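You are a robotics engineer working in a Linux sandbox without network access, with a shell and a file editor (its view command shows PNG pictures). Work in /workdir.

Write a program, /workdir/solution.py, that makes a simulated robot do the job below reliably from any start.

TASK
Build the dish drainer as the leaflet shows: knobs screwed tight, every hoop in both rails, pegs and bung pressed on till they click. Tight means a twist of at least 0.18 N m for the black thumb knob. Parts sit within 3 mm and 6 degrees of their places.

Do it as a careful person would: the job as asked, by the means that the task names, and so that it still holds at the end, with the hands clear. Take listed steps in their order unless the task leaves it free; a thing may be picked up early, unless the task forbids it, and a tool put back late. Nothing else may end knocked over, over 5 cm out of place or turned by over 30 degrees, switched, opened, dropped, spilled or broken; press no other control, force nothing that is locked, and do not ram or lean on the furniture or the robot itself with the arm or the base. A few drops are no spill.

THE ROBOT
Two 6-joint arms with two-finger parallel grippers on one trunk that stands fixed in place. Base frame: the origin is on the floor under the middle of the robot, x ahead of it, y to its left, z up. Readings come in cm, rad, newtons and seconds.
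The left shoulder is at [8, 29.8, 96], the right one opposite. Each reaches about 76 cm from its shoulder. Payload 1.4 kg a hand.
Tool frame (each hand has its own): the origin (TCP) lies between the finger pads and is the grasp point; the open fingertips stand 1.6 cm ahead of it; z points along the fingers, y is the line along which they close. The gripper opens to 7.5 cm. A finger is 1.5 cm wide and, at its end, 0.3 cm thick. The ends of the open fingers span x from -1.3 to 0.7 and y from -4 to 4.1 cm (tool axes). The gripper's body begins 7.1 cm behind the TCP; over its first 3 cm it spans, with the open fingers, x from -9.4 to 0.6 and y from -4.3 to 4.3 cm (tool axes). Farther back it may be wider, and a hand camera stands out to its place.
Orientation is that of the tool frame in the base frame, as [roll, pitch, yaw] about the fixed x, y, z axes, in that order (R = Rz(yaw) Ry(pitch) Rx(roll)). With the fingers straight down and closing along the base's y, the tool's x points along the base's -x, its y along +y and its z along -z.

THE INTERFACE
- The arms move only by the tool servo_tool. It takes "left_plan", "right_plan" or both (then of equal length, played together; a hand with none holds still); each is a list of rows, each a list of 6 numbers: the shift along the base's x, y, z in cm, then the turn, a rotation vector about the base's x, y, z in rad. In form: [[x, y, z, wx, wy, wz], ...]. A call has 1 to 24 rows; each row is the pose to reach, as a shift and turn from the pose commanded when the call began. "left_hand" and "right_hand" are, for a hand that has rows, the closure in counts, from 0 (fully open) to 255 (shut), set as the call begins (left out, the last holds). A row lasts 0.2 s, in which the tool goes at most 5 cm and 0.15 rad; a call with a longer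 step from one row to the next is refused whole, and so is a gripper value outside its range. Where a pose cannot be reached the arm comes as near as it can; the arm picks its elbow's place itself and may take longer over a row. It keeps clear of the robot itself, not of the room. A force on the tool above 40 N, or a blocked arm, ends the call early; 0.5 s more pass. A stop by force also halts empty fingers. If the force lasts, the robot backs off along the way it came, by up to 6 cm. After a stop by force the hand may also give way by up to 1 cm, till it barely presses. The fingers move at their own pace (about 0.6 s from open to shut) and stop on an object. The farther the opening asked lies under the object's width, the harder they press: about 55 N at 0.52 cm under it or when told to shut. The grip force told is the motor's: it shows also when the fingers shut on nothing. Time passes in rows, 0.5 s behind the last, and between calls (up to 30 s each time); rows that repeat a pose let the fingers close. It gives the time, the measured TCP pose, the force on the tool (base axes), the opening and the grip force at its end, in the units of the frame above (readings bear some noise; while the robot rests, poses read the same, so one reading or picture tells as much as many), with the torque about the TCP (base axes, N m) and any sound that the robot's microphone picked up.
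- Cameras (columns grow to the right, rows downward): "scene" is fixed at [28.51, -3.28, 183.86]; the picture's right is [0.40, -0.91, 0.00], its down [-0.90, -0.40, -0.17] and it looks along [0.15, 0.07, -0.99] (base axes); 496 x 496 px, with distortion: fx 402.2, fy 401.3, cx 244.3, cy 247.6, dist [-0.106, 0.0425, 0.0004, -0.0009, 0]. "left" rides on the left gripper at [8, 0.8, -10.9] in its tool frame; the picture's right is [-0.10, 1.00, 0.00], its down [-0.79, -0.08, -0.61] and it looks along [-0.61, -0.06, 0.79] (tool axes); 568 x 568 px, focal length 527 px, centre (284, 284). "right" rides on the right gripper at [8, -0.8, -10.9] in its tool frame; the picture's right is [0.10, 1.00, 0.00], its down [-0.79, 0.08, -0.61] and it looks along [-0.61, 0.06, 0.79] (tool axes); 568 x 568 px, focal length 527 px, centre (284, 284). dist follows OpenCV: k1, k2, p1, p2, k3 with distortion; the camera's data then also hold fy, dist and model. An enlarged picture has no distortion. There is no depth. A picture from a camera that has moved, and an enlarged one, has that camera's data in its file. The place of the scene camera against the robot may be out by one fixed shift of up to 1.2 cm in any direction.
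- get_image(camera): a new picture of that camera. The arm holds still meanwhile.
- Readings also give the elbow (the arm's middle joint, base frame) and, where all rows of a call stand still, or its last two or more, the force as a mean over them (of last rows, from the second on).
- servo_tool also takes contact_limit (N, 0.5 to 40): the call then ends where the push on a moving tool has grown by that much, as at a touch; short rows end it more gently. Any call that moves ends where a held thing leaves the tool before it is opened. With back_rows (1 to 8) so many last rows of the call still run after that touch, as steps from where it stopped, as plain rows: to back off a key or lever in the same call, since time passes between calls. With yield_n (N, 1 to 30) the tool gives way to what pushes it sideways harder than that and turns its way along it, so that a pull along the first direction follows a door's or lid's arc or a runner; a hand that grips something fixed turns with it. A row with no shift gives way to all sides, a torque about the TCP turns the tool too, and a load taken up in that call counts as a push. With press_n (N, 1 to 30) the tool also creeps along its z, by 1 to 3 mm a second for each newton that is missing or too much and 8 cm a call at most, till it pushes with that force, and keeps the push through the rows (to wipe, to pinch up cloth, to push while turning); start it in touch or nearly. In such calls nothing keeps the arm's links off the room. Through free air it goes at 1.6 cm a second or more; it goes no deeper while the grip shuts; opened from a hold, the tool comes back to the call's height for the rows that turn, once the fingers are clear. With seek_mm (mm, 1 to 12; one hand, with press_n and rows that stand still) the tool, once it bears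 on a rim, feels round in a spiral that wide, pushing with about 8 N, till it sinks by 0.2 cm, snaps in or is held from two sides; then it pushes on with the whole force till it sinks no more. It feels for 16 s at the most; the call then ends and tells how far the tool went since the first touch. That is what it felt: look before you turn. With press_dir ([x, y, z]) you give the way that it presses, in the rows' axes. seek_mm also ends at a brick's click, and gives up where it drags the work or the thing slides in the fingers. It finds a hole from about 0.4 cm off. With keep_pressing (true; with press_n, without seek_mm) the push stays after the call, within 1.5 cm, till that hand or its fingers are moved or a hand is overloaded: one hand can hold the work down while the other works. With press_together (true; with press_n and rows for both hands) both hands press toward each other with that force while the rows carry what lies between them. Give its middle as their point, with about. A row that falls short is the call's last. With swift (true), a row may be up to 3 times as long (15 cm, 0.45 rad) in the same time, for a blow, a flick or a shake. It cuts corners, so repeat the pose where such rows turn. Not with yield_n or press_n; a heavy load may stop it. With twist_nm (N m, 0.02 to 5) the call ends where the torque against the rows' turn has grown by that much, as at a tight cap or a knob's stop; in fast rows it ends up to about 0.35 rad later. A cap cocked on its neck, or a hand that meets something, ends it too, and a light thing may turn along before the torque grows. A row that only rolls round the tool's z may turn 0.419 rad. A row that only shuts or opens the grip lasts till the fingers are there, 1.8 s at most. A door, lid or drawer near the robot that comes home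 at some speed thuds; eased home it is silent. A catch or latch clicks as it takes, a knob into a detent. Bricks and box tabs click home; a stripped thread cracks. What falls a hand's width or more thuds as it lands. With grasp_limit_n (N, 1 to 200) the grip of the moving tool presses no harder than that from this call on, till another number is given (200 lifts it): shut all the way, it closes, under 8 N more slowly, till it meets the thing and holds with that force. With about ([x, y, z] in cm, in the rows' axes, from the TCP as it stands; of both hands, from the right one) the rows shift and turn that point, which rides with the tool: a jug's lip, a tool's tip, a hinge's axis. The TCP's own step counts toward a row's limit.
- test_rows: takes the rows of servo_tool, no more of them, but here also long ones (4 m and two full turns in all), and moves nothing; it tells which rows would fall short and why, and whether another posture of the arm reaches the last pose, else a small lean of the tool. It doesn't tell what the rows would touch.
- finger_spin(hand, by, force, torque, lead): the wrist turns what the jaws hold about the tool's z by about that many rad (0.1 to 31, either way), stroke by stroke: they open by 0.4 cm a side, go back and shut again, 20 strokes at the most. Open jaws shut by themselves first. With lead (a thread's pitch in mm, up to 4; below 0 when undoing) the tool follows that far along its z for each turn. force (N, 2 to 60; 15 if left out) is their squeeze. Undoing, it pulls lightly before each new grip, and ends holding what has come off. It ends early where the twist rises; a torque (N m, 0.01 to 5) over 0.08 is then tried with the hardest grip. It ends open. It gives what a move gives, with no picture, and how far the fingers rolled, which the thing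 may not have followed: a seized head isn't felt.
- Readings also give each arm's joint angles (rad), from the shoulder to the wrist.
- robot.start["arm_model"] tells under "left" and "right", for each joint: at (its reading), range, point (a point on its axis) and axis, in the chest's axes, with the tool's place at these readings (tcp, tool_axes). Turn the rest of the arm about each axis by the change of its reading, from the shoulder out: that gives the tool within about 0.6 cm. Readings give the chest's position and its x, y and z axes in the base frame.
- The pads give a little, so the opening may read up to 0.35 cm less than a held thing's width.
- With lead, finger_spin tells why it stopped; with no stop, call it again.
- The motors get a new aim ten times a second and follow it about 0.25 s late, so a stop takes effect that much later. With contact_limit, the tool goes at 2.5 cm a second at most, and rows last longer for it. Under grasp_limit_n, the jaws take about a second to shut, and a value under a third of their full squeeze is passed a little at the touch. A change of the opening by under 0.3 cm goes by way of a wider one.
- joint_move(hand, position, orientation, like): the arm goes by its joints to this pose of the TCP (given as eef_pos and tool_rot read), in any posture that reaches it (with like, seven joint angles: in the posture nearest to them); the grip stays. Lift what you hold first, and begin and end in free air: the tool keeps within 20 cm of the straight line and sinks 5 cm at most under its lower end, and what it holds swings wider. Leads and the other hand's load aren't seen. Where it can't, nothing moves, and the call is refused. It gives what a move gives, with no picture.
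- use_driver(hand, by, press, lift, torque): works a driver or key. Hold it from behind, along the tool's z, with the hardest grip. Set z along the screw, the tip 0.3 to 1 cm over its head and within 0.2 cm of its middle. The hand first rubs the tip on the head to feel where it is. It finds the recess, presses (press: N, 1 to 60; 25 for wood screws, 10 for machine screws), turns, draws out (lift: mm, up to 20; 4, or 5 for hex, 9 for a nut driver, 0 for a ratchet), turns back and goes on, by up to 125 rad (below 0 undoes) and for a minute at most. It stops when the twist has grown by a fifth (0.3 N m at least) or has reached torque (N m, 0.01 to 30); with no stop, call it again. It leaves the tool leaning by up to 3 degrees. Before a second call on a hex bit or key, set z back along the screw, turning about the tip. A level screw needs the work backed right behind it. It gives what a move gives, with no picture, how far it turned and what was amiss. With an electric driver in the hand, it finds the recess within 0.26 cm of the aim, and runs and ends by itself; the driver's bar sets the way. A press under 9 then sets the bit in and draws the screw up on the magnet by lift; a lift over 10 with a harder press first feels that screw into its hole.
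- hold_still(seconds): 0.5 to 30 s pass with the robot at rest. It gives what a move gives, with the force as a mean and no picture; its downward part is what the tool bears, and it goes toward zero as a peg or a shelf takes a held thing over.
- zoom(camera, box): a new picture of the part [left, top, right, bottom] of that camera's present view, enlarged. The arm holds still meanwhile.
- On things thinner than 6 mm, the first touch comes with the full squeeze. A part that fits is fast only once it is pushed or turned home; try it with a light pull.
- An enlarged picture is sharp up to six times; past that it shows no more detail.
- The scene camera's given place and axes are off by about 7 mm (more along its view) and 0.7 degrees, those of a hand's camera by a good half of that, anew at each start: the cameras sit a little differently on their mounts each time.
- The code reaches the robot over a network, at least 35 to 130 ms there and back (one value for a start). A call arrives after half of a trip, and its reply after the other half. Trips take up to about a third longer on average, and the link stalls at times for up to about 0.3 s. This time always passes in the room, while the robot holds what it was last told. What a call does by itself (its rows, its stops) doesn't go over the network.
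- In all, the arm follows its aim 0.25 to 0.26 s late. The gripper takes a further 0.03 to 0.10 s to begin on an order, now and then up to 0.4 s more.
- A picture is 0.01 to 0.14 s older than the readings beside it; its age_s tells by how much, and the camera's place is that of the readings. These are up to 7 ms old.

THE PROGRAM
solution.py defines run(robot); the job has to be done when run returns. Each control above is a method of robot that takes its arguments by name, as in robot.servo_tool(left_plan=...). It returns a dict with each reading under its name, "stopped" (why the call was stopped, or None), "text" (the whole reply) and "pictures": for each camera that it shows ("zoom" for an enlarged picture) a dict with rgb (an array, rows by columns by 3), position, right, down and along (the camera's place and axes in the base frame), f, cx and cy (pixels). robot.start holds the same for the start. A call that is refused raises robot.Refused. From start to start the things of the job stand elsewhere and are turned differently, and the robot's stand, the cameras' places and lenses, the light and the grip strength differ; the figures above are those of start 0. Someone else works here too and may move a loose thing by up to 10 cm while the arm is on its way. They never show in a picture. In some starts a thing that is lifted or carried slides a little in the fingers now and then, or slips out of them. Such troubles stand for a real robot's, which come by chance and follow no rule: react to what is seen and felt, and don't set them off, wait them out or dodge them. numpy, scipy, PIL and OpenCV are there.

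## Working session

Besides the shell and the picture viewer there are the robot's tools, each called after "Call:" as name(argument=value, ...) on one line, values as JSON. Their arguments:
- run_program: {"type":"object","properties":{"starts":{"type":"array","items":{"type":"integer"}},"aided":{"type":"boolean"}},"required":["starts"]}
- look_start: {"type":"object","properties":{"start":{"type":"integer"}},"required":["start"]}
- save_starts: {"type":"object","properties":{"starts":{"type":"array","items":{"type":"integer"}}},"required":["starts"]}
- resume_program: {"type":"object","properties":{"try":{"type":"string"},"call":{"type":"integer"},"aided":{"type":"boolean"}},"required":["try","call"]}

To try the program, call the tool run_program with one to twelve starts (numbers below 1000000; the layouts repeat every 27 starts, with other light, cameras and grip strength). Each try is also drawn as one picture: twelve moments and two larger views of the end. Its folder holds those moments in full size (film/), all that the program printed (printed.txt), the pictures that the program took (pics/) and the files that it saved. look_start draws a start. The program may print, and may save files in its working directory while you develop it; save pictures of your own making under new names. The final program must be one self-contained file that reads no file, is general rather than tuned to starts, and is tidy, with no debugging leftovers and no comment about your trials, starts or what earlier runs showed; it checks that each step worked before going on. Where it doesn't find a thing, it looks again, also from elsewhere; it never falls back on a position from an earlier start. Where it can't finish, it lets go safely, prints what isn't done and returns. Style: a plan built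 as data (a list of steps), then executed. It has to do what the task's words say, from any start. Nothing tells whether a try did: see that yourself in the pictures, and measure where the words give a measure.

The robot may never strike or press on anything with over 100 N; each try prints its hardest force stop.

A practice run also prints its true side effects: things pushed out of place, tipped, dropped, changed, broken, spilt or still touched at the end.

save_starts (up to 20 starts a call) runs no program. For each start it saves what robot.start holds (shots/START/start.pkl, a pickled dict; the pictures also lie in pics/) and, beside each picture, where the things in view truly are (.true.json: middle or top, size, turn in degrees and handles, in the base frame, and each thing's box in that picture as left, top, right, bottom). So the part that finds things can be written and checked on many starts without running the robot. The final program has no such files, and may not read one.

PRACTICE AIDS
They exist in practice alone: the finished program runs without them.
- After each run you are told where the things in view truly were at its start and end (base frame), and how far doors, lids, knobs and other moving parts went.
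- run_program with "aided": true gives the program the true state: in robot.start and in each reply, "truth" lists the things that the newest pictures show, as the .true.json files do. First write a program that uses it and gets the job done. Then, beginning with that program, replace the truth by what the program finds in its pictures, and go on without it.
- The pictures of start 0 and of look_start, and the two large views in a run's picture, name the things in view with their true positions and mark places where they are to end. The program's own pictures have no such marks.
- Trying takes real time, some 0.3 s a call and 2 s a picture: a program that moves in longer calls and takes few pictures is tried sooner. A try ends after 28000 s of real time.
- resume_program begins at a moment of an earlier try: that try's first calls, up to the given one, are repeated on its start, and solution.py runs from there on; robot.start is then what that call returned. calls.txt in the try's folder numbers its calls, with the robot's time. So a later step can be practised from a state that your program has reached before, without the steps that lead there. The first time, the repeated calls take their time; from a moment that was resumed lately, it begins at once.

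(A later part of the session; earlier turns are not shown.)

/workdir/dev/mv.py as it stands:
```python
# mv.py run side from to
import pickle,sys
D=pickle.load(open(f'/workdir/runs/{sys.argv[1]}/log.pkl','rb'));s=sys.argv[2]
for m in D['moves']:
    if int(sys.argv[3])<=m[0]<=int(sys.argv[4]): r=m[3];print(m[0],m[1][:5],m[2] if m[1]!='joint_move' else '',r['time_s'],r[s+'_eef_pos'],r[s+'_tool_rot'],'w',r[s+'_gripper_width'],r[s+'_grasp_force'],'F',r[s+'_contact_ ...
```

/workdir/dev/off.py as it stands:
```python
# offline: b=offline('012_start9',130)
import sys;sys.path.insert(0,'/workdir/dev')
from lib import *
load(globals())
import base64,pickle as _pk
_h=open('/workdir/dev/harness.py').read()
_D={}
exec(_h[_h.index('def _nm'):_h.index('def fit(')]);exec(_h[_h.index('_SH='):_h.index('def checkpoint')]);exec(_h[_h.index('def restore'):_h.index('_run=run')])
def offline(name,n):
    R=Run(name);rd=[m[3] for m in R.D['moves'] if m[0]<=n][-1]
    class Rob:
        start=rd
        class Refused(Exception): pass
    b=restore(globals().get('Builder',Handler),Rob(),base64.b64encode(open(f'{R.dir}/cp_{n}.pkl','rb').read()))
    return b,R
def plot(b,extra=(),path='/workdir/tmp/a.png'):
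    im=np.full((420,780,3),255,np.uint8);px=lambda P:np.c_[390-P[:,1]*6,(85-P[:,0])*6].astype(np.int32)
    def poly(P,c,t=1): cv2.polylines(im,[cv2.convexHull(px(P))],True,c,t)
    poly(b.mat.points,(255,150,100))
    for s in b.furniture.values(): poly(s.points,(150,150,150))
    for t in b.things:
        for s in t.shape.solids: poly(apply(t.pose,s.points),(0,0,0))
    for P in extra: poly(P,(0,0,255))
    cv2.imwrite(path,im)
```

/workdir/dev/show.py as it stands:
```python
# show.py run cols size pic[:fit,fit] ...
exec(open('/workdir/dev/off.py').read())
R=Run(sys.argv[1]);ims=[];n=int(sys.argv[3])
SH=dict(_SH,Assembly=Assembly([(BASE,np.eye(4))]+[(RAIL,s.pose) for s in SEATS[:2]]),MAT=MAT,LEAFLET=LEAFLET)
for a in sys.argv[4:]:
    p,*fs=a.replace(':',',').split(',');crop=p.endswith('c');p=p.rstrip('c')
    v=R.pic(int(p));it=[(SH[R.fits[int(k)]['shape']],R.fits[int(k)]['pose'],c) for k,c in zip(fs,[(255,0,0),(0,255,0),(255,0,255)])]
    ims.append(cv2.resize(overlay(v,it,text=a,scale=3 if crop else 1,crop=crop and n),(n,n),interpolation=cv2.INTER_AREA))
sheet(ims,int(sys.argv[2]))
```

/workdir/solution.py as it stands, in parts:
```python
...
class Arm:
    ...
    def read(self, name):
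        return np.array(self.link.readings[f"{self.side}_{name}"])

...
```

```bash
cd /workdir && python dev/mv.py 043_start316 left 286 296 | cut -c1-170; python dev/mv.py 043_start316 left 324 335 | cut -c1-170; sed -n 1905,1916p runs/043_start316/log.txt | cut -c1-200; python dev/show.py 043_start316 3 480 82 83 84 92 93 94; sed -n 2380,2400p runs/043_start316/log.txt | cut -c1-200; sed -n 3219,3222p runs/043_start316/log.txt | cut -c1-250
```

```text
286 servo {'left_hand': 71} 668.5 [43.48, 55.85, 91.6] [-2.712, 0.215, -2.01] w 5.36 0.2 F [-2.8, -2.2, 0.1]  
287 servo {} 672.0 [56.88, 63.15, 81.07] [3.089, 0.69, 3.091] w 5.36 0.0 F [-8.7, -6.9, 1.5]  
289 servo {} 675.5 [56.71, 63.26, 77.0] [3.089, 0.689, 3.09] w 5.36 0.1 F [-5.7, -4.8, 2.3]  
291 servo {} 676.9 [56.6, 63.37, 76.67] [3.098, 0.689, 3.096] w 5.36 0.1 F [-7.2, -7.1, 2.3]  
292 servo {'left_hand': 255} 678.1 [56.71, 63.5, 76.75] [3.095, 0.693, 3.094] w 2.33 53.2 F [2.1, -0.7, 2.5]  
293 servo {} 679.9 [56.81, 63.59, 80.82] [3.091, 0.695, 3.093] w 0.01 40.2 F [5.5, 4.7, -2.7]  
294 servo {} 680.8 [56.62, 63.43, 81.07] [3.1, 0.688, 3.098] w 0.01 40.5 F [-3.6, -3.4, 1.2]  STOP
295 servo {'left_hand': 221} 682.0 [56.48, 63.45, 80.75] [3.101, 0.686, 3.101] w 1.0 0.1 F [-7.3, -7.6, 1.2]  
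296 joint  682.9 [56.56, 63.48, 80.84] [3.1, 0.687, 3.099] w 1.0 0.1 F [3.7, 3.4, 1.4]  
324 servo {'left_hand': 71} 747.5 [44.75, 29.24, 89.99] [-3.009, 0.47, 2.541] w 5.42 0.1 F [3.4, 1.0, -1.8]  
325 servo {} 753.0 [57.33, 16.18, 81.5] [-3.021, -0.049, -1.583] w 5.42 0.0 F [0.8, -0.5, 2.2]  
326 servo {} 753.7 [57.33, 16.18, 81.49] [-3.021, -0.049, -1.583] w 5.42 0.1 F [0.8, -0.6, 0.4]  
328 servo {} 757.3 [57.25, 16.25, 77.48] [-3.105, -0.035, -1.576] w 5.42 0.0 F [-0.7, -0.2, 3.6]  
330 servo {} 758.6 [57.18, 16.28, 76.85] [-3.105, -0.035, -1.576] w 5.42 0.1 F [4.7, -0.5, 0.1]  
331 servo {'left_hand': 255} 759.8 [57.24, 16.26, 76.79] [-3.1, -0.035, -1.574] w 2.33 53.3 F [12.7, -3.3, 0.9]  
332 servo {} 761.5 [57.26, 16.32, 80.82] [-3.1, -0.035, -1.574] w 2.45 0.0 F [1.5, 0.2, -3.6]  
333 servo {} 762.7 [57.04, 16.37, 82.02] [-3.112, -0.033, -1.573] w 0.01 38.9 F [2.1, 0.0, 1.7]  STOP
334 servo {'left_hand': 221} 763.9 [57.4, 16.33, 81.88] [-3.098, -0.035, -1.574] w 1.01 0.1 F [6.0, -1.1, 0.7]  
335 servo {'left_hand': 0} 765.3 [57.35, 16.33, 81.7] [-3.098, -0.035, -1.574] w 7.5 0.2 F [11.2, -2.1, -1.2]  
[285 p81 663s] SET_ASIDE rail@[56.64 61.55 73.35] T2 
[285 p81 663s] GRASP rail@[56.64 61.55 73.35] T2 move(left c=4.8 g=1.25 z0=[ 0.61  0.02 -0.79] to [57.01 15.   74.07] x1=[ 0.    0.79 -0.61])
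[288 p82 672s]   fit#1837 match rail s=0.64 n=142 at [56.53 61.55 73.55] d=[-0.11 -0.    0.19 -0.1  -0.05 -0.03]
[288 p82 672s]   fit#1838 match rail s=0.64 n=143 at [56.52 61.55 73.55] d=[-0.12  0.    0.2  -0.08 -0.04 -0.03]
[288 p82 672s]   fit#1839 match rail s=0.65 n=141 at [56.52 61.54 73.55] d=[ 0.   -0.   -0.   -0.06 -0.02  0.01]
[290 p83 676s]   fit#1840 match rail s=0.47 n=205 at [56.39 61.65 73.58] d=[-0.14  0.1   0.04 -0.48 -0.13  0.26]
[290 p83 676s]   fit#1841 match rail s=0.48 n=205 at [56.37 61.66 73.59] d=[-0.16  0.12  0.05 -0.3  -0.11  0.32]
[290 p83 676s]   fit#1842 match rail s=0.48 n=205 at [56.38 61.66 73.59] d=[ 0.01 -0.01 -0.   -0.21 -0.04  0.01]
[293 p83 680s] PUT_DOWN left [57.01 15.   74.07]
[294 p83 681s] REPLY servo_tool True ['stopped in row 1 (left hand): the held thing left the tool; the commanded pose is now the measured one']
[294 p83 681s] TROUBLE in put_down the left arm was stopped: stopped in row 1 (left hand): the held thing left the tool; the commanded pose is now the measured one
[294 p83 681s] RECOVER
[481 p127 1022s]   fit#2221 seating knob s=0.65 n=59 at [47.13 28.93 76.74] d=[-0.   -0.02  0.13  0.12 -0.11  0.  ]
[481 p127 1022s]   fit#2222 seating knob s=0.66 n=59 at [47.12 28.92 76.75] d=[-0.01 -0.02 -0.41  0.16 -0.17  0.  ]
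[482 p127 1023s]   -> 0.13
[483 p127 1029s] REPLY servo_tool True ['stopped in row 17 (left hand): the torque grew by the amount asked; the commanded pose is now the measured one']
[483 p127 1029s]    turn {'twist_nm': 0.15} True M [-0.03 -0.11 -0.04] F [-0.2  0.4 -0.2] lag 0.0 j6 -1.951
[483 p127 1029s] TIGHTEN left 
[483 p127 1029s]   -> False
[483 p127 1029s] REGRIP left 
[487 p128 1034s]   fit#2223 track_base Assembly s=0.74 n=127 at [40.56 12.45 73.83] d=[ 0.05 -0.06 -0.16  0.1  -0.57 -0.09]
[487 p128 1034s]   fit#2224 seating knob s=0.72 n=58 at [47.18 28.86 76.65] d=[-0.   -0.01  0.11  0.15 -0.1  -0.  ]
[487 p128 1034s]   fit#2225 seating knob s=0.72 n=59 at [47.17 28.86 76.67] d=[-0.01 -0.01 -0.43  0.16 -0.16  0.01]
[489 p128 1037s]   -> 0.11
[490 p128 1038s] REPLY servo_tool True ['stopped in row 3 (left hand): the torque grew by the amount asked; the commanded pose is now the measured one']
[490 p128 1038s]    turn {'twist_nm': 0.15} True M [-0.2  -0.07 -0.32] F [6.5 1.2 1.7] lag 0.0 j6 0.04
[490 p128 1038s] TIGHTEN left 
[492 p128 1040s]    turn {'rest': 2} False M [-0.17 -0.02  0.46] F [-5.5  2.2  2.9] lag 2.8 j6 -0.072
[492 p128 1040s]   -> True
[492 p128 1040s] LET_GO left
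[495 p129 1044s] INSPECT knob@[47.18 28.87 76.55] T1  v153
[495 p129 1044s]   fit#2226 track_base Assembly s=0.79 n=134 at [40.55 12.29 73.94] d=[ 0.02 -0.16  0.01  0.06 -0.58 -0.26]
[495 p129 1044s]   fit#2227 seating knob s=0.82 n=52 at [47.25 28.66 76.77] d=[ 0.01 -0.02  0.13  0.15  0.01 -0.  ]
[868 p204 1773s] SNAP right 22
[869 p204 1776s] REPLY servo_tool True ['the right tool went since the first touch: [0.01, 0.01, -0.52]', 'heard: snap', 'stopped in row 5 (right hand): it sank and bears again, or is held from two sides; the commanded pose is now the measured one']
[869 p204 1776s]   -> True
[869 p204 1776s]    enter True [-0.01  0.01  0.12] hold [-0.24  0.01  0.16 -0.   -0.21  0.  ] F [0.4 1.5 2.5] 0.03 snap
```

View /workdir/tmp/a.png

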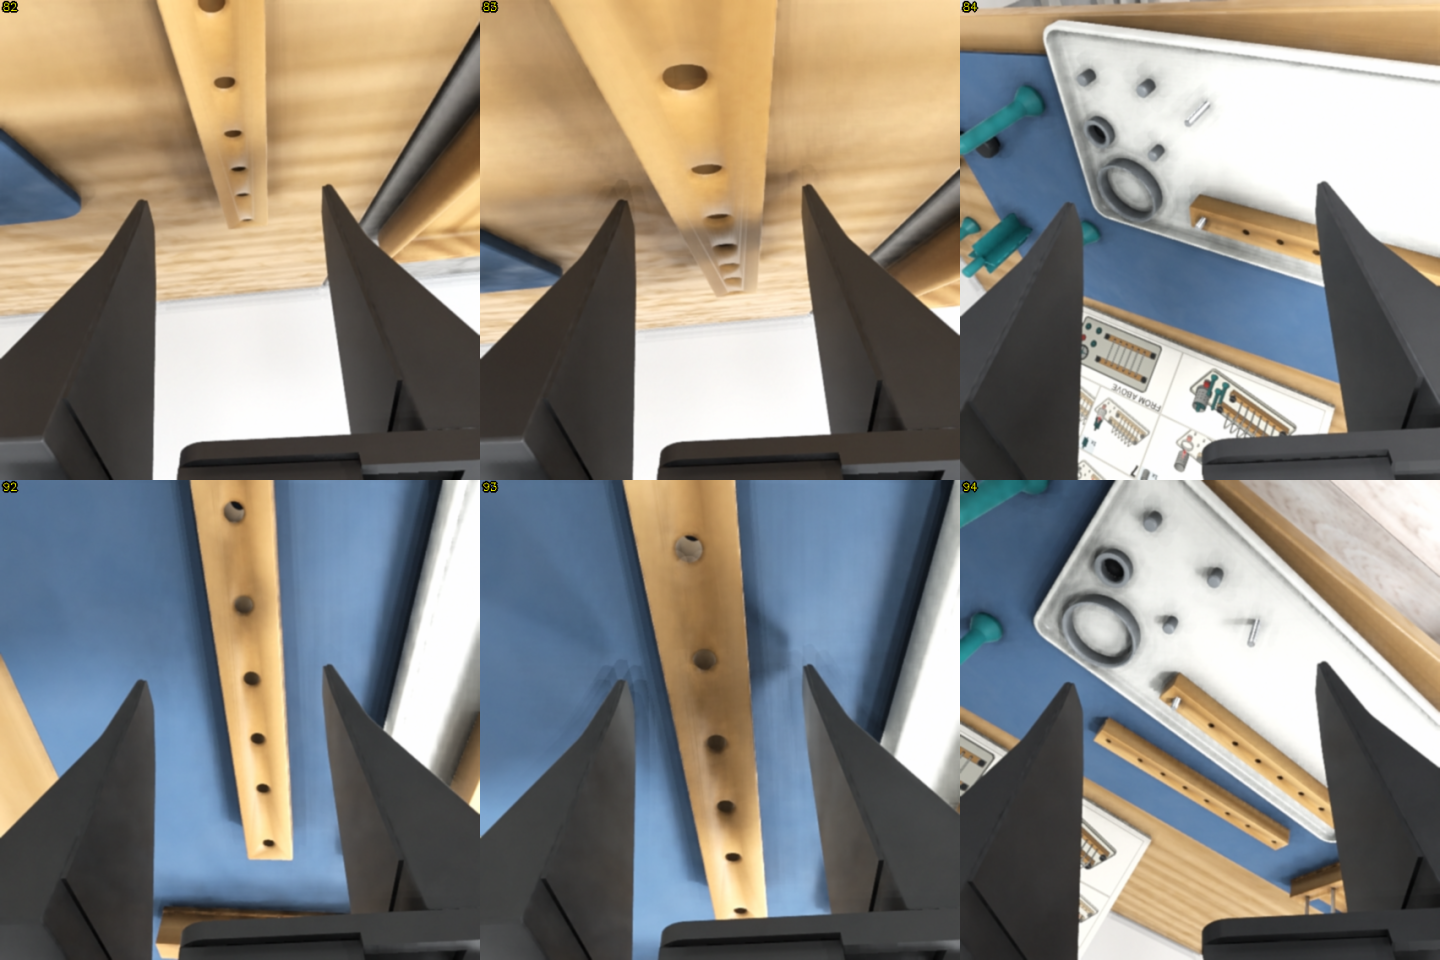

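```bash
cd /workdir && for d in runs/042_* runs/043_*; do echo -n "$(basename $d) snaps=$(grep -c "heard: snap" $d/log.txt) other=$(grep -o "heard: [a-z, ]*" $d/log.txt | grep -v "heard: snap" | sort | uniq -c | tr '\n' ' ') tight: "; grep -B1 -A0 -- "-> True" $d/log.txt | grep "turn {'rest'" | sed 's/.*M \[\([^]]*\)\].*lag \([0-9.]*\).*/\1 \2/' | awk '{printf "%s(%s) ",$3,$4}'; echo; done
```

```text
042_start164 snaps=4 other= tight: 0.54(3.4) 0.48(3.0) 0.48(2.8) 0.52(3.3) 
042_start175 snaps=4 other= tight: 0.45(3.2) 0.47(3.4) 0.46(3.2) 0.48(3.0) 
042_start225 snaps=4 other= tight: 0.53(3.3) 0.54(3.5) 0.52(3.1) 0.5(3.1) 
042_start300 snaps=4 other= tight: 0.58(3.6) 0.44(3.6) 0.48(3.3) 0.49(3.1) 
042_start301 snaps=4 other= tight: 0.51(3.3) 0.46(2.3) 0.55(3.7) 0.45(2.6) 
042_start302 snaps=4 other= tight: 0.61(3.7) 0.47(3.1) 0.52(3.4) 0.43(3.1) 
042_start303 snaps=4 other= tight: 0.43(2.4) 0.51(3.1) 0.55(3.7) 0.45(3.1) 
042_start304 snaps=4 other= tight: 0.51(3.4) 0.44(2.9) 0.54(3.6) 0.51(3.2) 
042_start305 snaps=4 other= tight: 0.43(3.0) 0.55(2.8) 0.46(3.3) 0.5(2.9) 
042_start306 snaps=4 other= tight: 0.47(3.2) 0.54(3.3) 0.49(3.1) 0.55(3.8) 
042_start307 snaps=4 other= tight: 0.44(3.1) 0.58(3.6) 0.45(2.7) 0.43(2.7) 
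042_start52 snaps=4 other= tight: 0.47(2.9) 0.43(2.9) 0.47(3.1) 0.48(3.2) 
043_start308 snaps=4 other= tight: 0.45(2.9) 0.52(3.4) 0.54(3.1) 0.44(2.6) 
043_start309 snaps=4 other= tight: 0.57(3.7) 0.43(3.1) 0.56(3.9) 0.47(3.2) 
043_start310 snaps=4 other= tight: 0.51(3.3) 0.49(3.0) 0.5(2.9) 0.52(3.2) 
043_start311 snaps=4 other= tight: 0.43(3.1) 0.53(3.1) 0.46(3.4) 0.5(3.6) 
043_start312 snaps=4 other= tight: 0.58(3.9) 0.52(3.3) 0.54(3.8) 0.45(2.8) 
043_start313 snaps=4 other= tight: 0.55(3.9) 0.53(3.1) 0.59(3.6) 0.47(2.8) 
043_start314 snaps=4 other= tight: 0.5(3.6) 0.5(3.4) 0.51(3.4) 0.54(3.2) 
043_start315 snaps=4 other= tight: 0.57(3.9) 0.48(3.2) 0.5(3.2) 0.57(3.4) 
043_start316 snaps=4 other= tight: 0.46(2.8) 0.44(3.2) 0.49(3.2) 0.51(3.1) 
043_start317 snaps=4 other= tight: 0.46(3.6) 0.52(3.3) 0.51(3.6) 0.49(2.7) 
043_start318 snaps=4 other= tight: 0.44(2.8) 0.51(3.4) 0.51(3.2) 0.46(3.0) 
043_start319 snaps=4 other= tight: 0.47(3.0) 0.5(2.9) 0.45(2.9) 0.54(2.9) 
```

```bash
cd /workdir && cat build.py; cat src/a_geometry.py src/b_vision.py
```

```text
import glob,sys
s=''.join(open(f).read() for f in sorted(glob.glob('/workdir/src/*.py')))
if sys.argv[1:]!=['final']:
    import base64
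    s+=''.join('\n'+(f'STATE={base64.b64encode(open(f,"rb").read())}' if f.endswith('.pkl') else open(f).read()) for f in sys.argv[1:])+open('/workdir/dev/harness.py').read()
open('/workdir/solution.py','w').write(s.rstrip()+'\n');compile(s,'s','exec')
"""Builds the dish drainer of the leaflet with two arms and their hand cameras.

Lengths are in cm and poses are 4 x 4 matrices. The arms first calibrate
themselves on the drainer's base; from then on every part is measured by fitting
its outline to a picture, before it is gripped, in the hand and in its place.
"""
import contextlib
import copy
import itertools
import math
from collections import namedtuple
from functools import cached_property, lru_cache

import cv2
import numpy as np
from scipy.ndimage import maximum_filter1d
from scipy.optimize import least_squares, linear_sum_assignment
from scipy.spatial import ConvexHull
from scipy.spatial.transform import Rotation

# ---------------------------------------------------------------- geometry

X, Y, Z = np.eye(3)
DEG = np.pi / 180
norm, inv = np.linalg.norm, np.linalg.inv


def rot(vector):
    return cv2.Rodrigues(np.asarray(vector, float))[0]


def rotvec(matrix):
    return cv2.Rodrigues(np.ascontiguousarray(matrix[:3, :3]))[0].ravel()


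def pose(position=(0, 0, 0), rotation=np.eye(3)):
    result = np.eye(4)
    result[:3, :3], result[:3, 3] = rotation, position
    return result


def turn(vector, about=(0, 0, 0)):
    """The motion that turns by a rotation vector about a point."""
    rotation = rot(vector)
    return pose(about - rotation @ about, rotation)


def raised(T, height):
    return pose(Z * height) @ T


def backed(tool, distance):
    """The tool moved as straight up as it can go without moving along the closing line."""
    return pose(distance * unit(Z - tool[2, 1] * tool[:3, 1])) @ tool


def apply(T, points):
    return np.asarray(points, float) @ T[:3, :3].T + T[:3, 3]


def unit(vector):
    return vector / (norm(vector, axis=-1, keepdims=True) + 1e-12)


def angle(a, b):
    return np.arccos(np.clip(unit(a) @ unit(b), -1, 1))


def swing(a, b):
    """The shortest rotation vector that takes direction a to direction b."""
    axis = np.cross(a, b)
    if norm(axis) < 1e-9:
        axis = np.cross(a, X if abs(a[0]) < 0.9 else Y)
    return unit(axis) * angle(a, b)


def change(start, end):
    """Shift and turn, in the outer axes, from one pose to another."""
    return np.r_[end[:3, 3] - start[:3, 3], rotvec(end[:3, :3] @ start[:3, :3].T)]


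def changed(T, step):
    return pose(T[:3, 3] + step[:3], rot(step[3:]) @ T[:3, :3])


def between(start, end, shift=4.0, twist=0.14):
    """Evenly spaced poses after start, up to end."""
    step = change(start, end)
    count = int(max(norm(step[:3]) / shift, norm(step[3:]) / twist)) + 1
    return [changed(start, step * k / count) for k in range(1, count + 1)]


def downward(yaw=0.0, pitch=0.0, roll=0.0):
    """Tool axes with the fingers down; pitch leans the tips away from the camera."""
    return rot(Z * yaw * DEG) @ rot(X * roll * DEG) @ rot(Y * (180 - pitch) * DEG)


def circle(radius, z, x=0.0, y=0.0, count=48):
    a = np.arange(count) * 2 * np.pi / count
    return np.c_[x + radius * np.cos(a), y + radius * np.sin(a), np.full(count, z)]


def grid(middle, half_x, half_y, step):
    xs, ys = (np.arange(-half, half + step / 2, step) for half in (half_x, half_y))
    return middle + np.stack(np.meshgrid(xs, ys, 0, indexing="ij"), -1).reshape(-1, 3)


class Solid:
    """A convex body: the hull of some points, with a coarser hull for quick tests."""

    def __init__(self, points, coarse=None):
        self.points = np.array(points, float)
        hull = ConvexHull(self.points if coarse is None else coarse)
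        self.faces = np.unique(hull.equations.round(4), axis=0)
        self.middle = (self.points.min(0) + self.points.max(0)) / 2
        self.half = np.ptp(self.points, axis=0) / 2
        self.radius = norm(self.points - self.middle, axis=1).max()
        self.triangles = hull.points[hull.simplices]

    def distance(self, points):
        """How far points lie outside (negative inside); never too large."""
        return (self.faces[:, :3] @ points.T + self.faces[:, 3:]).max(0)

    def beyond(self, low, high):
        """Whether a face parts the body from the box between two corners."""
        normals = self.faces[:, :3]
        return (np.minimum(normals * low, normals * high).sum(1) + self.faces[:, 3]).max() > 0

    def crossed(self, eye, points, margin, reach):
        """Which lines of sight meet the body within reach times their length."""
        rate = (points - eye) @ self.faces[:, :3].T + 1e-12
        at = (margin - self.faces[:, :3] @ eye - self.faces[:, 3]) / rate
        enter = np.where(rate < 0, at, 0).max(1)
        leave = np.where(rate > 0, at, np.inf).min(1)
        return np.maximum(enter, 0) < np.minimum(leave, reach)

    def skin(self, spacing):
        """Points spread over the surface."""
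        found = [self.triangles.reshape(-1, 3)]
        for corners in self.triangles:
            n = int(norm(corners - np.roll(corners, 1, 0), axis=1).max() / spacing) + 1
            shares = [(i, j, n - i - j) for i in range(n + 1) for j in range(n + 1 - i)]
            found.append(np.array(shares) @ corners / n)
        found = np.vstack(found)
        return found[np.unique(np.floor(found / spacing), axis=0, return_index=True)[1]]


def lathe(profile, x=0.0, y=0.0):
    """A round body from (radius, height) pairs."""
    return Solid(*(np.vstack([circle(r, z, x, y, n) for r, z in profile]) for n in (48, 16)))


def block(xs, ys, zs):
    along = np.linspace(*ys, int(abs(ys[1] - ys[0]) / 4) + 2)
    return Solid(list(itertools.product(xs, along, zs)))


# ---------------------------------------------------------------- pictures

Fit = namedtuple("Fit", "pose information support count lengthwise")


def camera_of(picture):
    axes = np.array([picture[name] for name in ("right", "down", "along")]).T
    return pose(picture["position"], Rotation.from_matrix(axes).as_matrix())


class View:
    """A picture with the pose of its camera and the robot's own bodies in it."""

    def __init__(self, picture, camera, hidden_by=(), balance=1.0):
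        self.raw, self.balance = picture["rgb"], balance
        self.f = picture["f"]
        self.centre = np.array([picture["cx"], picture["cy"]]) - 0.5
        self.size = np.array(self.raw.shape[1::-1])
        self.camera = camera
        self.hidden_by = list(hidden_by)
        self.cues = {}

    @cached_property
    def rgb(self):
        return cv2.GaussianBlur((self.raw * self.balance).astype(np.float32), (0, 0), 0.7)

    @property
    def eye(self):
        return self.camera[:3, 3]

    def depth(self, points):
        return (points - self.eye) @ self.camera[:3, 2]

    def project(self, points):
        local = (points - self.eye) @ self.camera[:3, :3]
        return local[..., :2] / np.maximum(local[..., 2:], 0.1) * self.f + self.centre

    def ray(self, pixels):
        flat = (np.asarray(pixels) - self.centre) / self.f
        return flat @ self.camera[:3, :2].T + self.camera[:3, 2]

    def at_height(self, pixels, z):
        ray = self.ray(pixels)
        return self.eye + ray * (z - self.eye[2]) / np.minimum(ray[..., 2:], -1e-3)

    def shows(self, points, border=3):
        pixels = self.project(points)
        return ((pixels > border) & (pixels < self.size - 1 - border)).all(-1)

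    def cue(self, name):
        """A picture in which the named material is brighter than its surroundings."""
        if name not in self.cues:
            r, g, b = cv2.split(np.log(self.rgb + 12))
            self.cues[name] = {
                "any": lambda: cv2.merge([r, g, b]),
                "light": lambda: (2 * r + g + b) / 4,
                "dark": lambda: -np.maximum(r, b),
                "wood": lambda: 0.8 * r - 0.6 * b,
                "teal": lambda: g - r - np.maximum(b - g, 0),
                "red": lambda: (r - g) / 2,
                "blue": lambda: (b - r) / 2,
                "grey": lambda: -abs(r - b) / 2,
            }[name]()
        return self.cues[name]

    def colours(self, points):
        u, v = np.clip(self.project(points).round().astype(int), 0, self.size - 1).T
        return self.rgb[v, u]

    def whitening(self, points):
        """The gains that take the colour cast out of points that are known to be white."""
        seen = self.shows(points) & ~hidden(self.eye, points, self.hidden_by)
        white = np.median(self.colours(points[seen]), axis=0) if seen.any() else np.ones(3)
        return white.mean() / white

    def has_colour(self, name, points):
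        """Whether the picture has the colour of the named material at each point."""
        r, g, b = np.log(self.colours(points) + 12).T
        usual = np.log(np.median(self.rgb[:self.size[1] * 2 // 3:8, ::8].max(2)) + 12)
        return self.shows(points, 0) & {
            "wood": (r - b > 0.35) & (r - g < 0.55),
            "teal": (g - r > 0.35) & (b - g < 0.14),
            "red": r - g > 0.65,
            "black": (np.maximum(r, b) < usual - 0.3) & (abs(r - b) < 0.4),
            "steel": abs(r - b) < 0.35,
            None: True,
        }[name]

    def edge_maps(self, cue, reach):
        """For twelve directions, at half size: whether the cue falls that way within reach."""
        if (cue, reach) not in self.cues:
            image = cv2.GaussianBlur(self.cue(cue), (0, 0), 0.5 + reach / 12)
            du, dv = (cv2.Sobel(image, -1, *order).reshape(*image.shape[:2], -1) / -4
                      for order in ((1, 0), (0, 1)))
            maps = np.zeros((12, *(self.size[::-1] + 1) // 2), np.uint8)
            for k, (c, s, _) in enumerate(circle(1, 0, count=12).tolist()):
                fall, aside = du * c + dv * s, abs(du * s - dv * c).max(2)
                fall = np.maximum((abs(fall) if cue == "any" else fall).max(2) - 1.5 * aside, 0)
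                weight = (255 * fall ** 2 / (fall ** 2 + 0.07 ** 2)).astype(np.uint8)
                weight = cv2.dilate(weight, np.ones((2 * reach + 1,) * 2, np.uint8))
                maps[k, 1:-1, 1:-1] = cv2.blur(weight, (reach | 1,) * 2)[::2, ::2][1:-1, 1:-1]
            self.cues[cue, reach] = maps
        return self.cues[cue, reach]

    def unbounded(self):
        """The same camera with no border to its picture and nothing in its way."""
        wide = copy.copy(self)
        wide.centre, wide.size, wide.hidden_by = self.centre + 3000, self.size + 6000, []
        return wide

    def box_round(self, points, least=0):
        """The square part of the picture that shows the points."""
        pixels = self.project(np.asarray(points))
        side = min(max(np.ptp(pixels, axis=0).max(), least, self.size[0] / 6), self.size.min())
        corner = np.clip((pixels.min(0) + pixels.max(0) - side) / 2, 0, self.size - side).astype(int)
        return [*corner.tolist(), *(corner + int(side)).tolist()]

    def sample(self, image, pixels):
        pixels = pixels.astype(np.float32)
        return cv2.remap(image, pixels[..., 0], pixels[..., 1], cv2.INTER_LINEAR,
                         borderMode=cv2.BORDER_REPLICATE)

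    def edges_near(self, cue, pixels, normals, span, keep=4):
        """Offsets along each normal, and weights, of the edges where the cue falls."""
        line = pixels[:, None] + normals[:, None] * np.arange(-span - 2, span + 3)[:, None]
        side = normals[:, None, ::-1] * [1.2, -1.2]
        colour, value = (sum(self.sample(image, line + side * k) for k in (-1, 0, 1)) / 3
                         for image in (self.rgb, self.cue(cue)))
        slope = norm(colour[:, :-2] - colour[:, 2:], axis=2)
        left, mid, right = slope[:, :-2], slope[:, 1:-1], slope[:, 2:]
        offset = 0.5 * (left - right) / np.minimum(left - 2 * mid + right, -1e-6)
        offset = np.clip(offset, -1, 1) + np.arange(-span, span + 1)
        fall = value[:, 1:-3] - value[:, 3:-1]
        fall = norm(fall, axis=2) / 1.5 if cue == "any" else np.maximum(fall, 0)
        fall = fall * ((mid >= left) & (mid > right))
        weight = fall ** 2 / (fall ** 2 + 0.06 ** 2)
        weight *= fall / (maximum_filter1d(fall, 9, axis=1) + 1e-6)
        best = np.argsort(-weight, axis=1)[:, :keep]
        return np.take_along_axis(offset, best, 1), np.take_along_axis(weight, best, 1)


def hidden(eye, points, bodies, reach=1.0):
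    """Which points are covered by bodies, given as (solid, pose, margin)."""
    covered = np.zeros(len(points), bool)
    sight = unit(points - eye)
    for solid, T, margin in bodies:
        to_middle = apply(T, solid.middle) - eye
        off_line = to_middle @ to_middle - (sight @ to_middle) ** 2
        near = (off_line < (solid.radius + margin + 0.1) ** 2) & ~covered
        if near.any():
            back = inv(T)
            covered[near] = solid.crossed(apply(back, eye), apply(back, points[near]),
                                          margin, reach)
    return covered


def outline(view, points):
    """Samples of the outline of a convex set of points: places and outward normals."""
    points = points[view.depth(points) > 1.5]
    nothing = np.zeros((0, 3)), np.zeros((0, 2))
    if len(points) < 3:
        return nothing
    pixels = view.project(points)
    if (pixels.max(0) < 0).any() or (pixels.min(0) > view.size).any():
        return nothing
    first = cv2.convexHull(pixels.astype(np.float32), returnPoints=False).ravel()
    second = np.roll(first, -1)
    sides = pixels[second] - pixels[first]
    ends = np.r_[0, np.cumsum(norm(sides, axis=1))]
    count = int(2.5 * np.sqrt(ends[-1]) + ends[-1] / 30) + 1
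    at = (np.arange(count) + 0.5) * ends[-1] / count
    k = np.searchsorted(ends, at) - 1
    share = (at - ends[k]) / (ends[k + 1] - ends[k])
    a, b = points[first[k]], points[second[k]]
    share = share * view.depth(a) / (share * view.depth(a) + (1 - share) * view.depth(b))
    places = a + (b - a) * share[:, None]
    keep = view.shows(places)
    return places[keep], unit(sides[k][keep, ::-1] * [1, -1])


def edge_evidence(shape, T, frame, spread, views, bodies):
    """For each edge sample: pixels per unit of motion in frame, and the edges near it."""
    gains, offsets, weights = [np.zeros((0, 6))], [np.zeros((0, 4))], [np.zeros((0, 4))]
    for view in views:
        places, normals, cues = shape.visible_edges(T, view, bodies)
        pixels = view.project(places)
        slope = -(normals * (pixels - view.centre)).sum(1)
        push = np.c_[normals * view.f, slope] / view.depth(places)[:, None]
        push = push @ view.camera[:3, :3].T @ frame[:3, :3]
        gain = np.c_[push, np.cross(apply(inv(frame), places), push)]
        for cue in np.unique(cues):
            mine = cues == cue
            span = int(min(6 + 3 * np.median(norm(gain[mine] * spread, axis=1)), 110))
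            offset, weight = view.edges_near(cue, pixels[mine], normals[mine], span)
            gains.append(gain[mine])
            offsets.append(offset)
            weights.append(weight)
    return np.vstack(gains), np.vstack(offsets), np.vstack(weights)


def settle_on_edges(gains, offsets, weights, starts, widths, mean):
    """Pulls each start (in units of the prior) onto the edges; returns the best one."""
    x = starts
    outer = (gains[:, :, None] * gains[:, None]).reshape(-1, 36)
    for width in widths:
        miss = offsets - (x @ gains.T)[..., None]
        match = weights * np.exp(-0.5 * (miss / width) ** 2)
        share = match / (match.sum(2, keepdims=True) + 0.2) / (2.5 * width) ** 2
        information = (share.sum(2) @ outer).reshape(-1, 6, 6)
        pull = (share * offsets).sum(2) @ gains + mean
        x = np.linalg.solve(information + np.eye(6), pull[..., None])[..., 0]
    best = np.argmax(match.max(2).sum(1) - ((x - mean) ** 2).sum(1))
    return x[best], information[best], match[best].max(1)


def fit(shape, guess, views, spread, bodies=(), frame=None):
    """Moves a shape from a guess onto the edges in the views.

    spread says how far the guess may be off, along and about the axes of frame
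    (by default the world's axes at the shape's origin). The support of the result
    is the share of the expected edges that the pictures confirm; lengthwise is that
    share of the edges that run across the shape's x axis.
    """
    frame = pose(guess[:3, 3]) if frame is None else frame
    spread = np.array(spread, float) * [1, 1, 1, DEG, DEG, DEG]
    total, T = np.zeros(6), guess
    for scale in (1.0, 0.15, 0.0, 0.0):
        gains, offsets, weights = edge_evidence(shape, T, frame, spread * scale, views, bodies)
        if len(gains) < 12:
            return Fit(guess, np.zeros((6, 6)), 0.0, len(gains), 0.0)
        across = (unit(gains[:, :3]) @ frame[:3, :3].T @ T[:3, 0]) ** 2
        gains = gains * spread
        starts = np.zeros((1, 6))
        if scale:
            starts = np.r_[starts, np.random.default_rng(0).normal(0, 1.2 * scale, (47, 6))]
        widest = max(2.0, 0.5 * scale * np.median(norm(gains, axis=1)))
        widths = np.r_[np.geomspace(widest, 1.0, 9), 1.0]
        x, information, confirmed = settle_on_edges(gains, offsets, weights, starts, widths, -total)
        total += x
        step = x * spread
        T = frame @ pose(step[:3], rot(step[3:])) @ inv(frame) @ T
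        frame = frame @ pose(step[:3])
    lengthwise = (confirmed @ across + 2 * confirmed.mean()) / (across.sum() + 2)
    return Fit(T, information / np.outer(spread, spread), confirmed.mean(), len(gains), lengthwise)


def search(shape, view, stances, places, slack, keep=4):
    """The poses, of all stances at all places, whose edges the view confirms best.

    A stance is a pose that is shifted by a place; edges may be off by slack.
    """
    middle = places[norm(places - places.mean(0), axis=1).argmin()]
    reach = int(np.clip(round(slack * view.f / view.depth(middle)), 1, 24))
    bare = view.unbounded()
    shifts = ((places - middle) @ view.camera[:3, :3]).astype(np.float32)
    found = []
    for stance in stances:
        points, normals, cues = shape.visible_edges(pose(middle) @ stance, bare, [])
        if len(points) < 12:
            continue
        points = ((points - view.eye) @ view.camera[:3, :3]).astype(np.float32)
        ways = np.round(np.arctan2(normals[:, 1], normals[:, 0]) * 6 / np.pi).astype(int) % 12
        tried = np.arange(len(places))
        for count, survivors in ((24, 80), (200, 12)):
            chosen = np.zeros(len(points), bool)
            chosen[np.linspace(0, len(points) - 1, count).astype(int)] = True
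            scores = np.zeros(len(tried))
            for cue in np.unique(cues[chosen]):
                mine = chosen & (cues == cue)
                local = points[mine] + shifts[tried, None]
                pixels = local[..., :2] / np.maximum(local[..., 2:], 1) * view.f + view.centre
                u, v = np.moveaxis((np.clip(pixels + 1, 0, view.size - 1) / 2).astype(int), -1, 0)
                scores += view.edge_maps(cue, reach)[ways[mine], v, u].sum(1) / (255 * chosen.sum())
            best = np.argsort(-scores)[:survivors]
            tried, scores = tried[best], scores[best]
        found += [(score, k, stance) for score, k in zip(scores, tried)]
    poses = []
    for _, k, stance in sorted(found, key=lambda entry: -entry[0])[:300]:
        T = pose(places[k]) @ stance
        steps = (change(T, other) for other in poses)
        if len(poses) < keep and all(norm(s[:3]) > 4 * slack or norm(s[3:]) > 0.7 for s in steps):
            poses.append(T)
    return poses
```

```bash
cd /workdir && python build.py final && wc -l solution.py && awk 'length>120{print FILENAME": "FNR": "length}' solution.py; python -m pyflakes solution.py 2>&1 | head; grep -n "print(\|open(\|truth\|TODO\|pickle" solution.py; python - <<'E'
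import ast,re,collections
s=open('/workdir/solution.py').read();t=ast.parse(s)
names=collections.Counter(re.findall(r'[A-Za-z_][A-Za-z_0-9]*',s))
for n in ast.walk(t):
    if isinstance(n,(ast.FunctionDef,ast.ClassDef)) and names[n.name]<2: print('unused def',n.name)
    if isinstance(n,ast.FunctionDef):
        used={m.id for m in ast.walk(n) if isinstance(m,ast.Name) and isinstance(m.ctx,ast.Load)}
        for a in n.args.args:
            if a.arg not in used and a.arg!='self': print('unused arg',n.name,a.arg)
        for m in ast.walk(n):
            if isinstance(m,ast.Name) and isinstance(m.ctx,ast.Store) and m.id not in used and m.id!='_': print('unused local',n.name,m.id)
    if isinstance(n,ast.Name) and isinstance(n.ctx,ast.Store) and names[n.id]<2: print('unused name',n.id)
    if isinstance(n,ast.Attribute) and isinstance(n.ctx,ast.Store) and names[n.attr]<2: print('unused attr',n.attr)
    if isinstance(n,ast.alias) and names[(n.asname or n.name).split('.')[0]]<2: print('unused import',n.name)
E
cat src/c_parts.py
```

```text
2434 solution.py
python3.13: No module named pyflakes
2407:                print(f"{step.name}: {trouble}")
2432:            print("Not done:", ", ".join(step.name for step in PLAN[done:-1] or [step]))
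2434:    print("The dish drainer is built.")
unused import linear_sum_assignment
unused def at_height
unused def __lt__
unused def __gt__
# ---------------------------------------------------------------- shapes

Edge = namedtuple("Edge", "points cue facing merges", defaults=(None, False))


class Shape:
    """Convex solids, and the outlines by which they are known in a picture."""

    def __init__(self, solids, edges=(), cue=None):
        self.solids = solids
        self.edges = [Edge(s.points, cue, merges=True) for s in solids if cue] + list(edges)
        self.radius = max(norm(s.points, axis=1).max() for s in solids)

    @cached_property
    def skin(self):
        return np.vstack([s.skin(min(0.25 + s.radius / 20, 1.5)) for s in self.solids])

    @cached_property
    def corners(self):
        return np.unique(np.vstack([s.triangles.reshape(-1, 3) for s in self.solids]), axis=0)

    def distance(self, points, most):
        """How far the nearest of some points lies outside, if that is less than most."""
        columns = points.T.copy()
        for solid in self.solids:
            near = (abs(columns - solid.middle[:, None]) < solid.half[:, None] + most).all(0)
            if near.any():
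                most = min(most, solid.distance(points[near]).min())
        return most

    def bodies(self, T, margin=0.0):
        return [(solid, T, margin) for solid in self.solids]

    def visible_edges(self, T, view, bodies):
        """The edges that a view shows: places, outward normals and cues."""
        eye = apply(inv(T), view.eye)
        places, normals, cues = [np.zeros((0, 3))], [np.zeros((0, 2))], []
        for edge in self.edges:
            if edge.facing is not None and unit(eye - edge.points.mean(0)) @ edge.facing < 0.15:
                continue
            points, across = outline(view, apply(T, edge.points))
            if len(points):
                others = [(s, T, -0.02) for s in self.solids if s.points is not edge.points]
                keep = ~hidden(view.eye, points, others, 9.0 if edge.merges else 0.998)
                places.append(points[keep])
                normals.append(across[keep])
                cues += [edge.cue] * keep.sum()
        places, normals = np.vstack(places), np.vstack(normals)
        keep = ~hidden(view.eye, places, view.hidden_by + list(bodies))
        return places[keep], normals[keep], np.array(cues, str)[keep]


def rounded(half_x, half_y, radius, z):
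    return np.vstack([circle(radius, z, x * (half_x - radius), y * (half_y - radius), 32)
                      for x in (1, -1) for y in np.linspace(-1, 1, 9)])


FLOOR, RIM, STUD_TOP, PIN_TOP, RING_TOP, DRAIN_TOP = 0.62, 1.55, 3.72, 2.0, 1.82, 1.42
HALF_WIDTH, HALF_LENGTH = 9.8, 19.8
STUDS = [(5, 17), (-5, 17), (5, -6), (-5, -6)]
PINS = [(0, -10.8), (-5.8, -10.8), (-5.8, -16.5)]
RING, DRAIN = (5.18, -14.6), (-0.6, -16.8)
HOOP_HOLES = [-7.5, -4.5, -1.5, 1.5, 4.5, 7.5]


def base_shape():
    a, b = HALF_WIDTH, HALF_LENGTH
    posts = [lathe([(0.3, FLOOR), (0.3, STUD_TOP - 0.15), (0.18, STUD_TOP)], *at) for at in STUDS]
    posts += [lathe([(0.49, FLOOR), (0.49, PIN_TOP - 0.14), (0.35, PIN_TOP)], *at) for at in PINS]
    posts += [lathe([(3.25, FLOOR), (3.25, RING_TOP)], *RING),
              lathe([(1.4, FLOOR), (1.4, DRAIN_TOP)], *DRAIN)]
    walls = [block((s * (a - 0.4), s * a), (1 - b, b - 1), (0, RIM)) for s in (1, -1)]
    walls += [block((1 - a, a - 1), (s * (b - 0.4), s * b), (0, RIM)) for s in (1, -1)]
    edges = [Edge(np.r_[rounded(a, b, 1.6, RIM), rounded(a, b, 1.6, 0.44)], "light"),
             Edge(circle(2.97, RING_TOP, *RING), "any"), Edge(circle(0.93, DRAIN_TOP, *DRAIN), "dark")]
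    return Shape(posts + walls, edges + [Edge(post.points, "dark") for post in posts])


BASE = base_shape()
WHITE_FLOOR = grid(np.array([0, 4, FLOOR]), 7, 12, 1.0)

# Sections through a finger: z, its two ends in x, its two faces outward from the pad.
FINGER = [(1.6, 0.53, -0.71, 0, 0.24), (1.3, 0.53, -0.96, 0, 0.32), (-1.09, 0.53, -2.99, 0.06, 0.75),
          (-4.88, 0.53, -6.18, 0.3, 2.26), (-5.5, 0.53, -8.89, 1.31, 2.58)]
PALM = block((-9.4, 0.7), (-6.5, 6.5), (-10.5, -5.3))
WRIST = lathe([(4.3, -21), (4.3, -10)], x=-4.3)
WRIST_MOTORS = Shape([block((-10, 4), (-4, 4), (-4, 11))])
LINK = block((-4.5, 4.5), (-4.5, 4.5), (-5, 30))
CAMERA = Solid([(x, y, z) for y in (-3.2, 3.2)
                for x, z in ((9.8, -9.5), (6.2, -12.3), (11.5, -11.7), (8, -14.8), (0, -15), (0, -12.5))])


@lru_cache(maxsize=64)
def hand_shape(opening):
    fingers = [Solid([(x, side * (opening / 2 + y), z) for z, *s in piece for x in s[:2] for y in s[2:]])
               for side in (1, -1) for piece in (FINGER[:3], FINGER[2:])]
    return Shape(fingers + [PALM], [Edge(f.points, "dark", merges=True) for f in fingers])


class Assembly:
    """Shapes that are fixed to each other, given as (shape, pose)."""

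    def __init__(self, members):
        self.members = members

    def visible_edges(self, T, view, bodies):
        found = []
        for shape, at in self.members:
            others = [body for other, there in self.members if there is not at
                      for body in other.bodies(T @ there, -0.03)]
            found.append(shape.visible_edges(T @ at, view, others + list(bodies)))
        return [np.concatenate(column) for column in zip(*found)]


ROUND = 24
FINGERTIP = FINGER[0][0]


class Grip(namedtuple("Grip", "tool point width pitch cost")):
    """Where the tool stands to a part that it holds at a point."""

    @property
    def release(self):
        """The opening at which the fingers are clear of the part."""
        return max(self.width + 1.0, 2.2)


def pinches(point, width, depth, cost=0.0, yaw=0, roll=0):
    """Grips on a point of a part, all round the closing line; the tips pass it by depth."""
    return [Grip(pose(point, downward(yaw, pitch, roll)) @ pose(Z * (depth - FINGERTIP)),
                 np.array(point, float), width, pitch, cost + abs(pitch) / 30)
            for pitch in np.arange(-180, 180, 7.5)]


class Part(Shape):
    """A loose thing. It stands along z as it is mounted, and looks the same in so many turns.

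    rests are the rotation vectors, in degrees, by which it can lie on a table, and
    leans those from which it settles into the nearest rest when it is let go.
    It shows its colour all over, or else at the points of the swatch.
    """

    def __init__(self, name, colour, turns, rests, grips, solids, edges=(), cue=None, leans=(), swatch=None):
        super().__init__(solids, edges, cue)
        self.name, self.colour, self.turns = name, colour, turns
        self.grips = [grip for grip in grips
                      if hand_shape(round(grip.width + 0.4, 1)).distance(apply(inv(grip.tool), self.skin), 1.0) > 0.08]
        self.points = np.vstack([solid.points for solid in solids])
        self.middle = (self.points.min(0) + self.points.max(0)) / 2
        self.inner = np.vstack([0.75 * s.skin(s.radius / 3) + 0.25 * s.middle for s in solids])
        self.swatch = self.inner if swatch is None else swatch
        self.usual_likeness = {None: 0.55, "steel": 0.55, "wood": 0.62}.get(colour, 0.8)
        arms = self.inner - self.middle
        self.leverage = np.array([norm(np.cross(arms, axis), axis=1).mean() for axis in (X, Y, Z)])
        self.rests = [self.standing(rot(np.multiply(rest, DEG))) for rest in rests]
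        self.leans = [rot(lean * DEG) for lean in leans]
        self.ups = np.array([each[2, :3] for rest in self.rests for each in self.alike(rest)])

    def standing(self, rotation):
        """The pose with this rotation that lies on z = 0, its middle over the origin."""
        return pose([*-(rotation @ self.middle)[:2], -(self.points @ rotation[2]).min()], rotation)

    def settled(self, T):
        """The pose in which the part comes to rest when it is let go on level ground."""
        up = self.ups[np.argmax(self.ups @ T[2, :3])]
        ground = [*apply(T, self.middle)[:2], apply(T, self.points)[:, 2].min()]
        return pose(ground) @ self.standing(rot(swing(T[:3, :3] @ up, Z)) @ T[:3, :3])

    def releases(self, rest):
        """The rotations in which the part can be let go so that it comes to a rest."""
        return [rest[:3, :3]] + [lean for lean in self.leans
                                 if np.isclose(self.settled(pose(rotation=lean))[2, 2], rest[2, 2], atol=1e-3)]

    def alike(self, T, most=ROUND):
        """Poses in which the part looks as it does in the given one."""
        count = min(self.turns, most)
        return [T @ turn(Z * 2 * np.pi * k / count) for k in range(count)]

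    def stances(self, rest, step):
        """A way of lying, turned in steps that move its ends by about step."""
        turns = self.turns if abs(rest[2, 2]) > 0.99 else 1
        extent = norm(apply(rest, self.points)[:, :2], axis=1).max()
        count = 1 if turns == ROUND else int(2 * np.pi * extent / step / turns) + 1
        return [turn(Z * 2 * np.pi * k / count / turns) @ rest for k in range(count)]


def wire(a, b, radius):
    along = pose(a, rot(swing(Z, b - a)))
    return Solid(*(apply(along, np.r_[circle(radius, 0, count=n), circle(radius, norm(b - a), count=n)])
                   for n in (24, 8)))


def hoop_solids():
    side = np.array([(5, 0, 0)] + [(2.8 + 2.2 * np.cos(a), 0, 7.8 + 2.2 * np.sin(a))
                                   for a in np.linspace(0, np.pi / 2, 5)])
    line = np.r_[side, side[::-1] * [-1, 1, 1]]
    return [wire(a, b, 0.26) for a, b in zip(line, line[1:])]


def fin(turned):
    return Solid(apply(turn(Z * turned), [(x, y, z) for half, z in ((2.1, 0), (2.49, 0.4), (2.49, 7.2))
                                          for x in (half, -half) for y in (0.14, -0.14)]))


RAIL_PINCHES = ([(x, 1.1, 0.65, abs(x) / 2) for x in (0, -3, 3, -8, 8, -11.5, 11.5)]
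                + [(x, 1.6, 0.65, 2 + abs(x) / 2) for x in (0, -3, 3)] + [(0, 1.65, 0.35, 4)])
RAIL = Part("rail", "wood", 2, [0 * X, 90 * X],
            [grip for x, z, depth, cost in RAIL_PINCHES for grip in pinches((x, 0, z), 2.4, depth, cost)]
            + [grip for x in (0, -3, 3, -10, 10) for grip in pinches((x, -0.7, 1), 2.0, 0.45, 2 + abs(x) / 2, roll=90)],
            [Solid(list(itertools.product(np.linspace(-12.8, 12.8, 9), (-1.2, 1.2), (0, 2))))],
            [Edge(circle(0.3, 2, x), "dark", Z) for x in (-11.5, *HOOP_HOLES, 11.5)], "wood",
            [-36 * X, -40 * X, -44 * X])
KNOB = Part("knob", "black", ROUND, [0 * Y, 87 * Y, 180 * Y],
            pinches(1.15 * Z, 2.7, 0.7) + pinches(0.95 * Z, 2.7, 0.35, 2) + pinches(1.35 * Z, 2.7, 0.35, 3),
            [lathe([(0.98, 0.4), (1.36, 0.65), (1.36, 1.63), (1.21, 1.8)]), lathe([(0.98, 0), (0.98, 0.5)])],
            [Edge(circle(0.35, 0), "dark", -Z)], "dark", np.outer([8, 16, 24, 32, 95, 103], Y))
BUNG = Part("bung", "red", ROUND, [0 * Y, 62 * Y, 90 * Y, 180 * Y],
            pinches(1.55 * Z, 2.6, 0.35) + pinches(1.15 * Z, 2.6, 0.35, 2),
            [lathe([(1.3, 0.86), (1.3, 1.8), (1.14, 2.0)]), lathe([(0.77, 0), (0.93, 0.16), (0.93, 0.96)])],
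            cue="red", leans=np.outer([8, 16, 24, 30, 97, 104], Y))
HOOP = Part("hoop", None, 2, [90 * X],
            [grip for roll in (22, -22, 34, -34, 46, -46)
             for grip in pinches((0, 0, 10), 0.5, 1.0, (abs(roll) - 22) / 12, roll=roll)],
            hoop_solids(), cue="any")
CUP = Part("cup", "steel", ROUND, [0 * Y, 90 * Y],
           pinches(6.6 * Z, 5.8, 1.4) + pinches(7 * Z, 5.8, 0.7, 3), [lathe([(2.9, 0), (2.9, 8)])],
           [Edge(circle(2.9, 8), "grey", Z), Edge(circle(2.68, 8), "dark", Z)], "any", np.outer([7, 14], Y),
           circle(1.7, 7.8))
DIVIDER = Part("divider", "teal", 4, [0 * Y, 63.64 * (X + Y)],
               [grip for yaw in (0, 22.5, 45, 67.5) for grip in pinches(8.9 * Z, 1.4, 0.6, yaw=yaw)],
               [fin(0), fin(np.pi / 2), lathe([(0.69, 7), (0.69, 9.65), (0.54, 9.8)])], cue="teal")
PEG = Part("peg", "teal", ROUND, [0 * Y, 95 * Y],
           pinches(7.5 * Z, 1.4, 1.4) + pinches(6 * Z, 1.46, 0.4, 2) + pinches(3 * Z, 1.53, 0.35, 5)
           + pinches(0.3 * Z, 2.95, 0.5, 12) + pinches(8.3 * Z, 1.38, 0.25, 12),
           [lathe([(0.784, 1.5), (0.678, 8.83), (0.43, 9.4)]), lathe([(1.474, 0), (1.474, 0.54), (0.784, 1.7)])],
           cue="teal", leans=[7 * Y])
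STAND = Part("hoop stand", "wood", 2, [0 * X], [],
             [block((x - 1.05, x + 1.05), (-13.8, 13.8), (0.3, 2.6)) for x in (-5, 5)]
             + [block((-6.2, 6.2), (-13.8, 13.8), (0, 0.4))], cue="wood")
STAND_SLOTS = [pose((0, y, 0.4)) for y in (-11.5, -6.9, -2.3, 2.3, 6.9, 11.5)]
SHEET = np.array([(x, y, z) for x, z in ((0, 0.2), (15, 26.3)) for y in np.linspace(-21, 21, 9)])
LEAFLET = Shape([Solid(np.r_[SHEET, SHEET * [1, 1, 0]])], [Edge(SHEET, "light")])
MAT = Shape([block((-18.1, 18.1), (-41.1, 41.1), (-40, 0))], [Edge(rounded(18.1, 41.1, 2.5, 0), "blue")])
```

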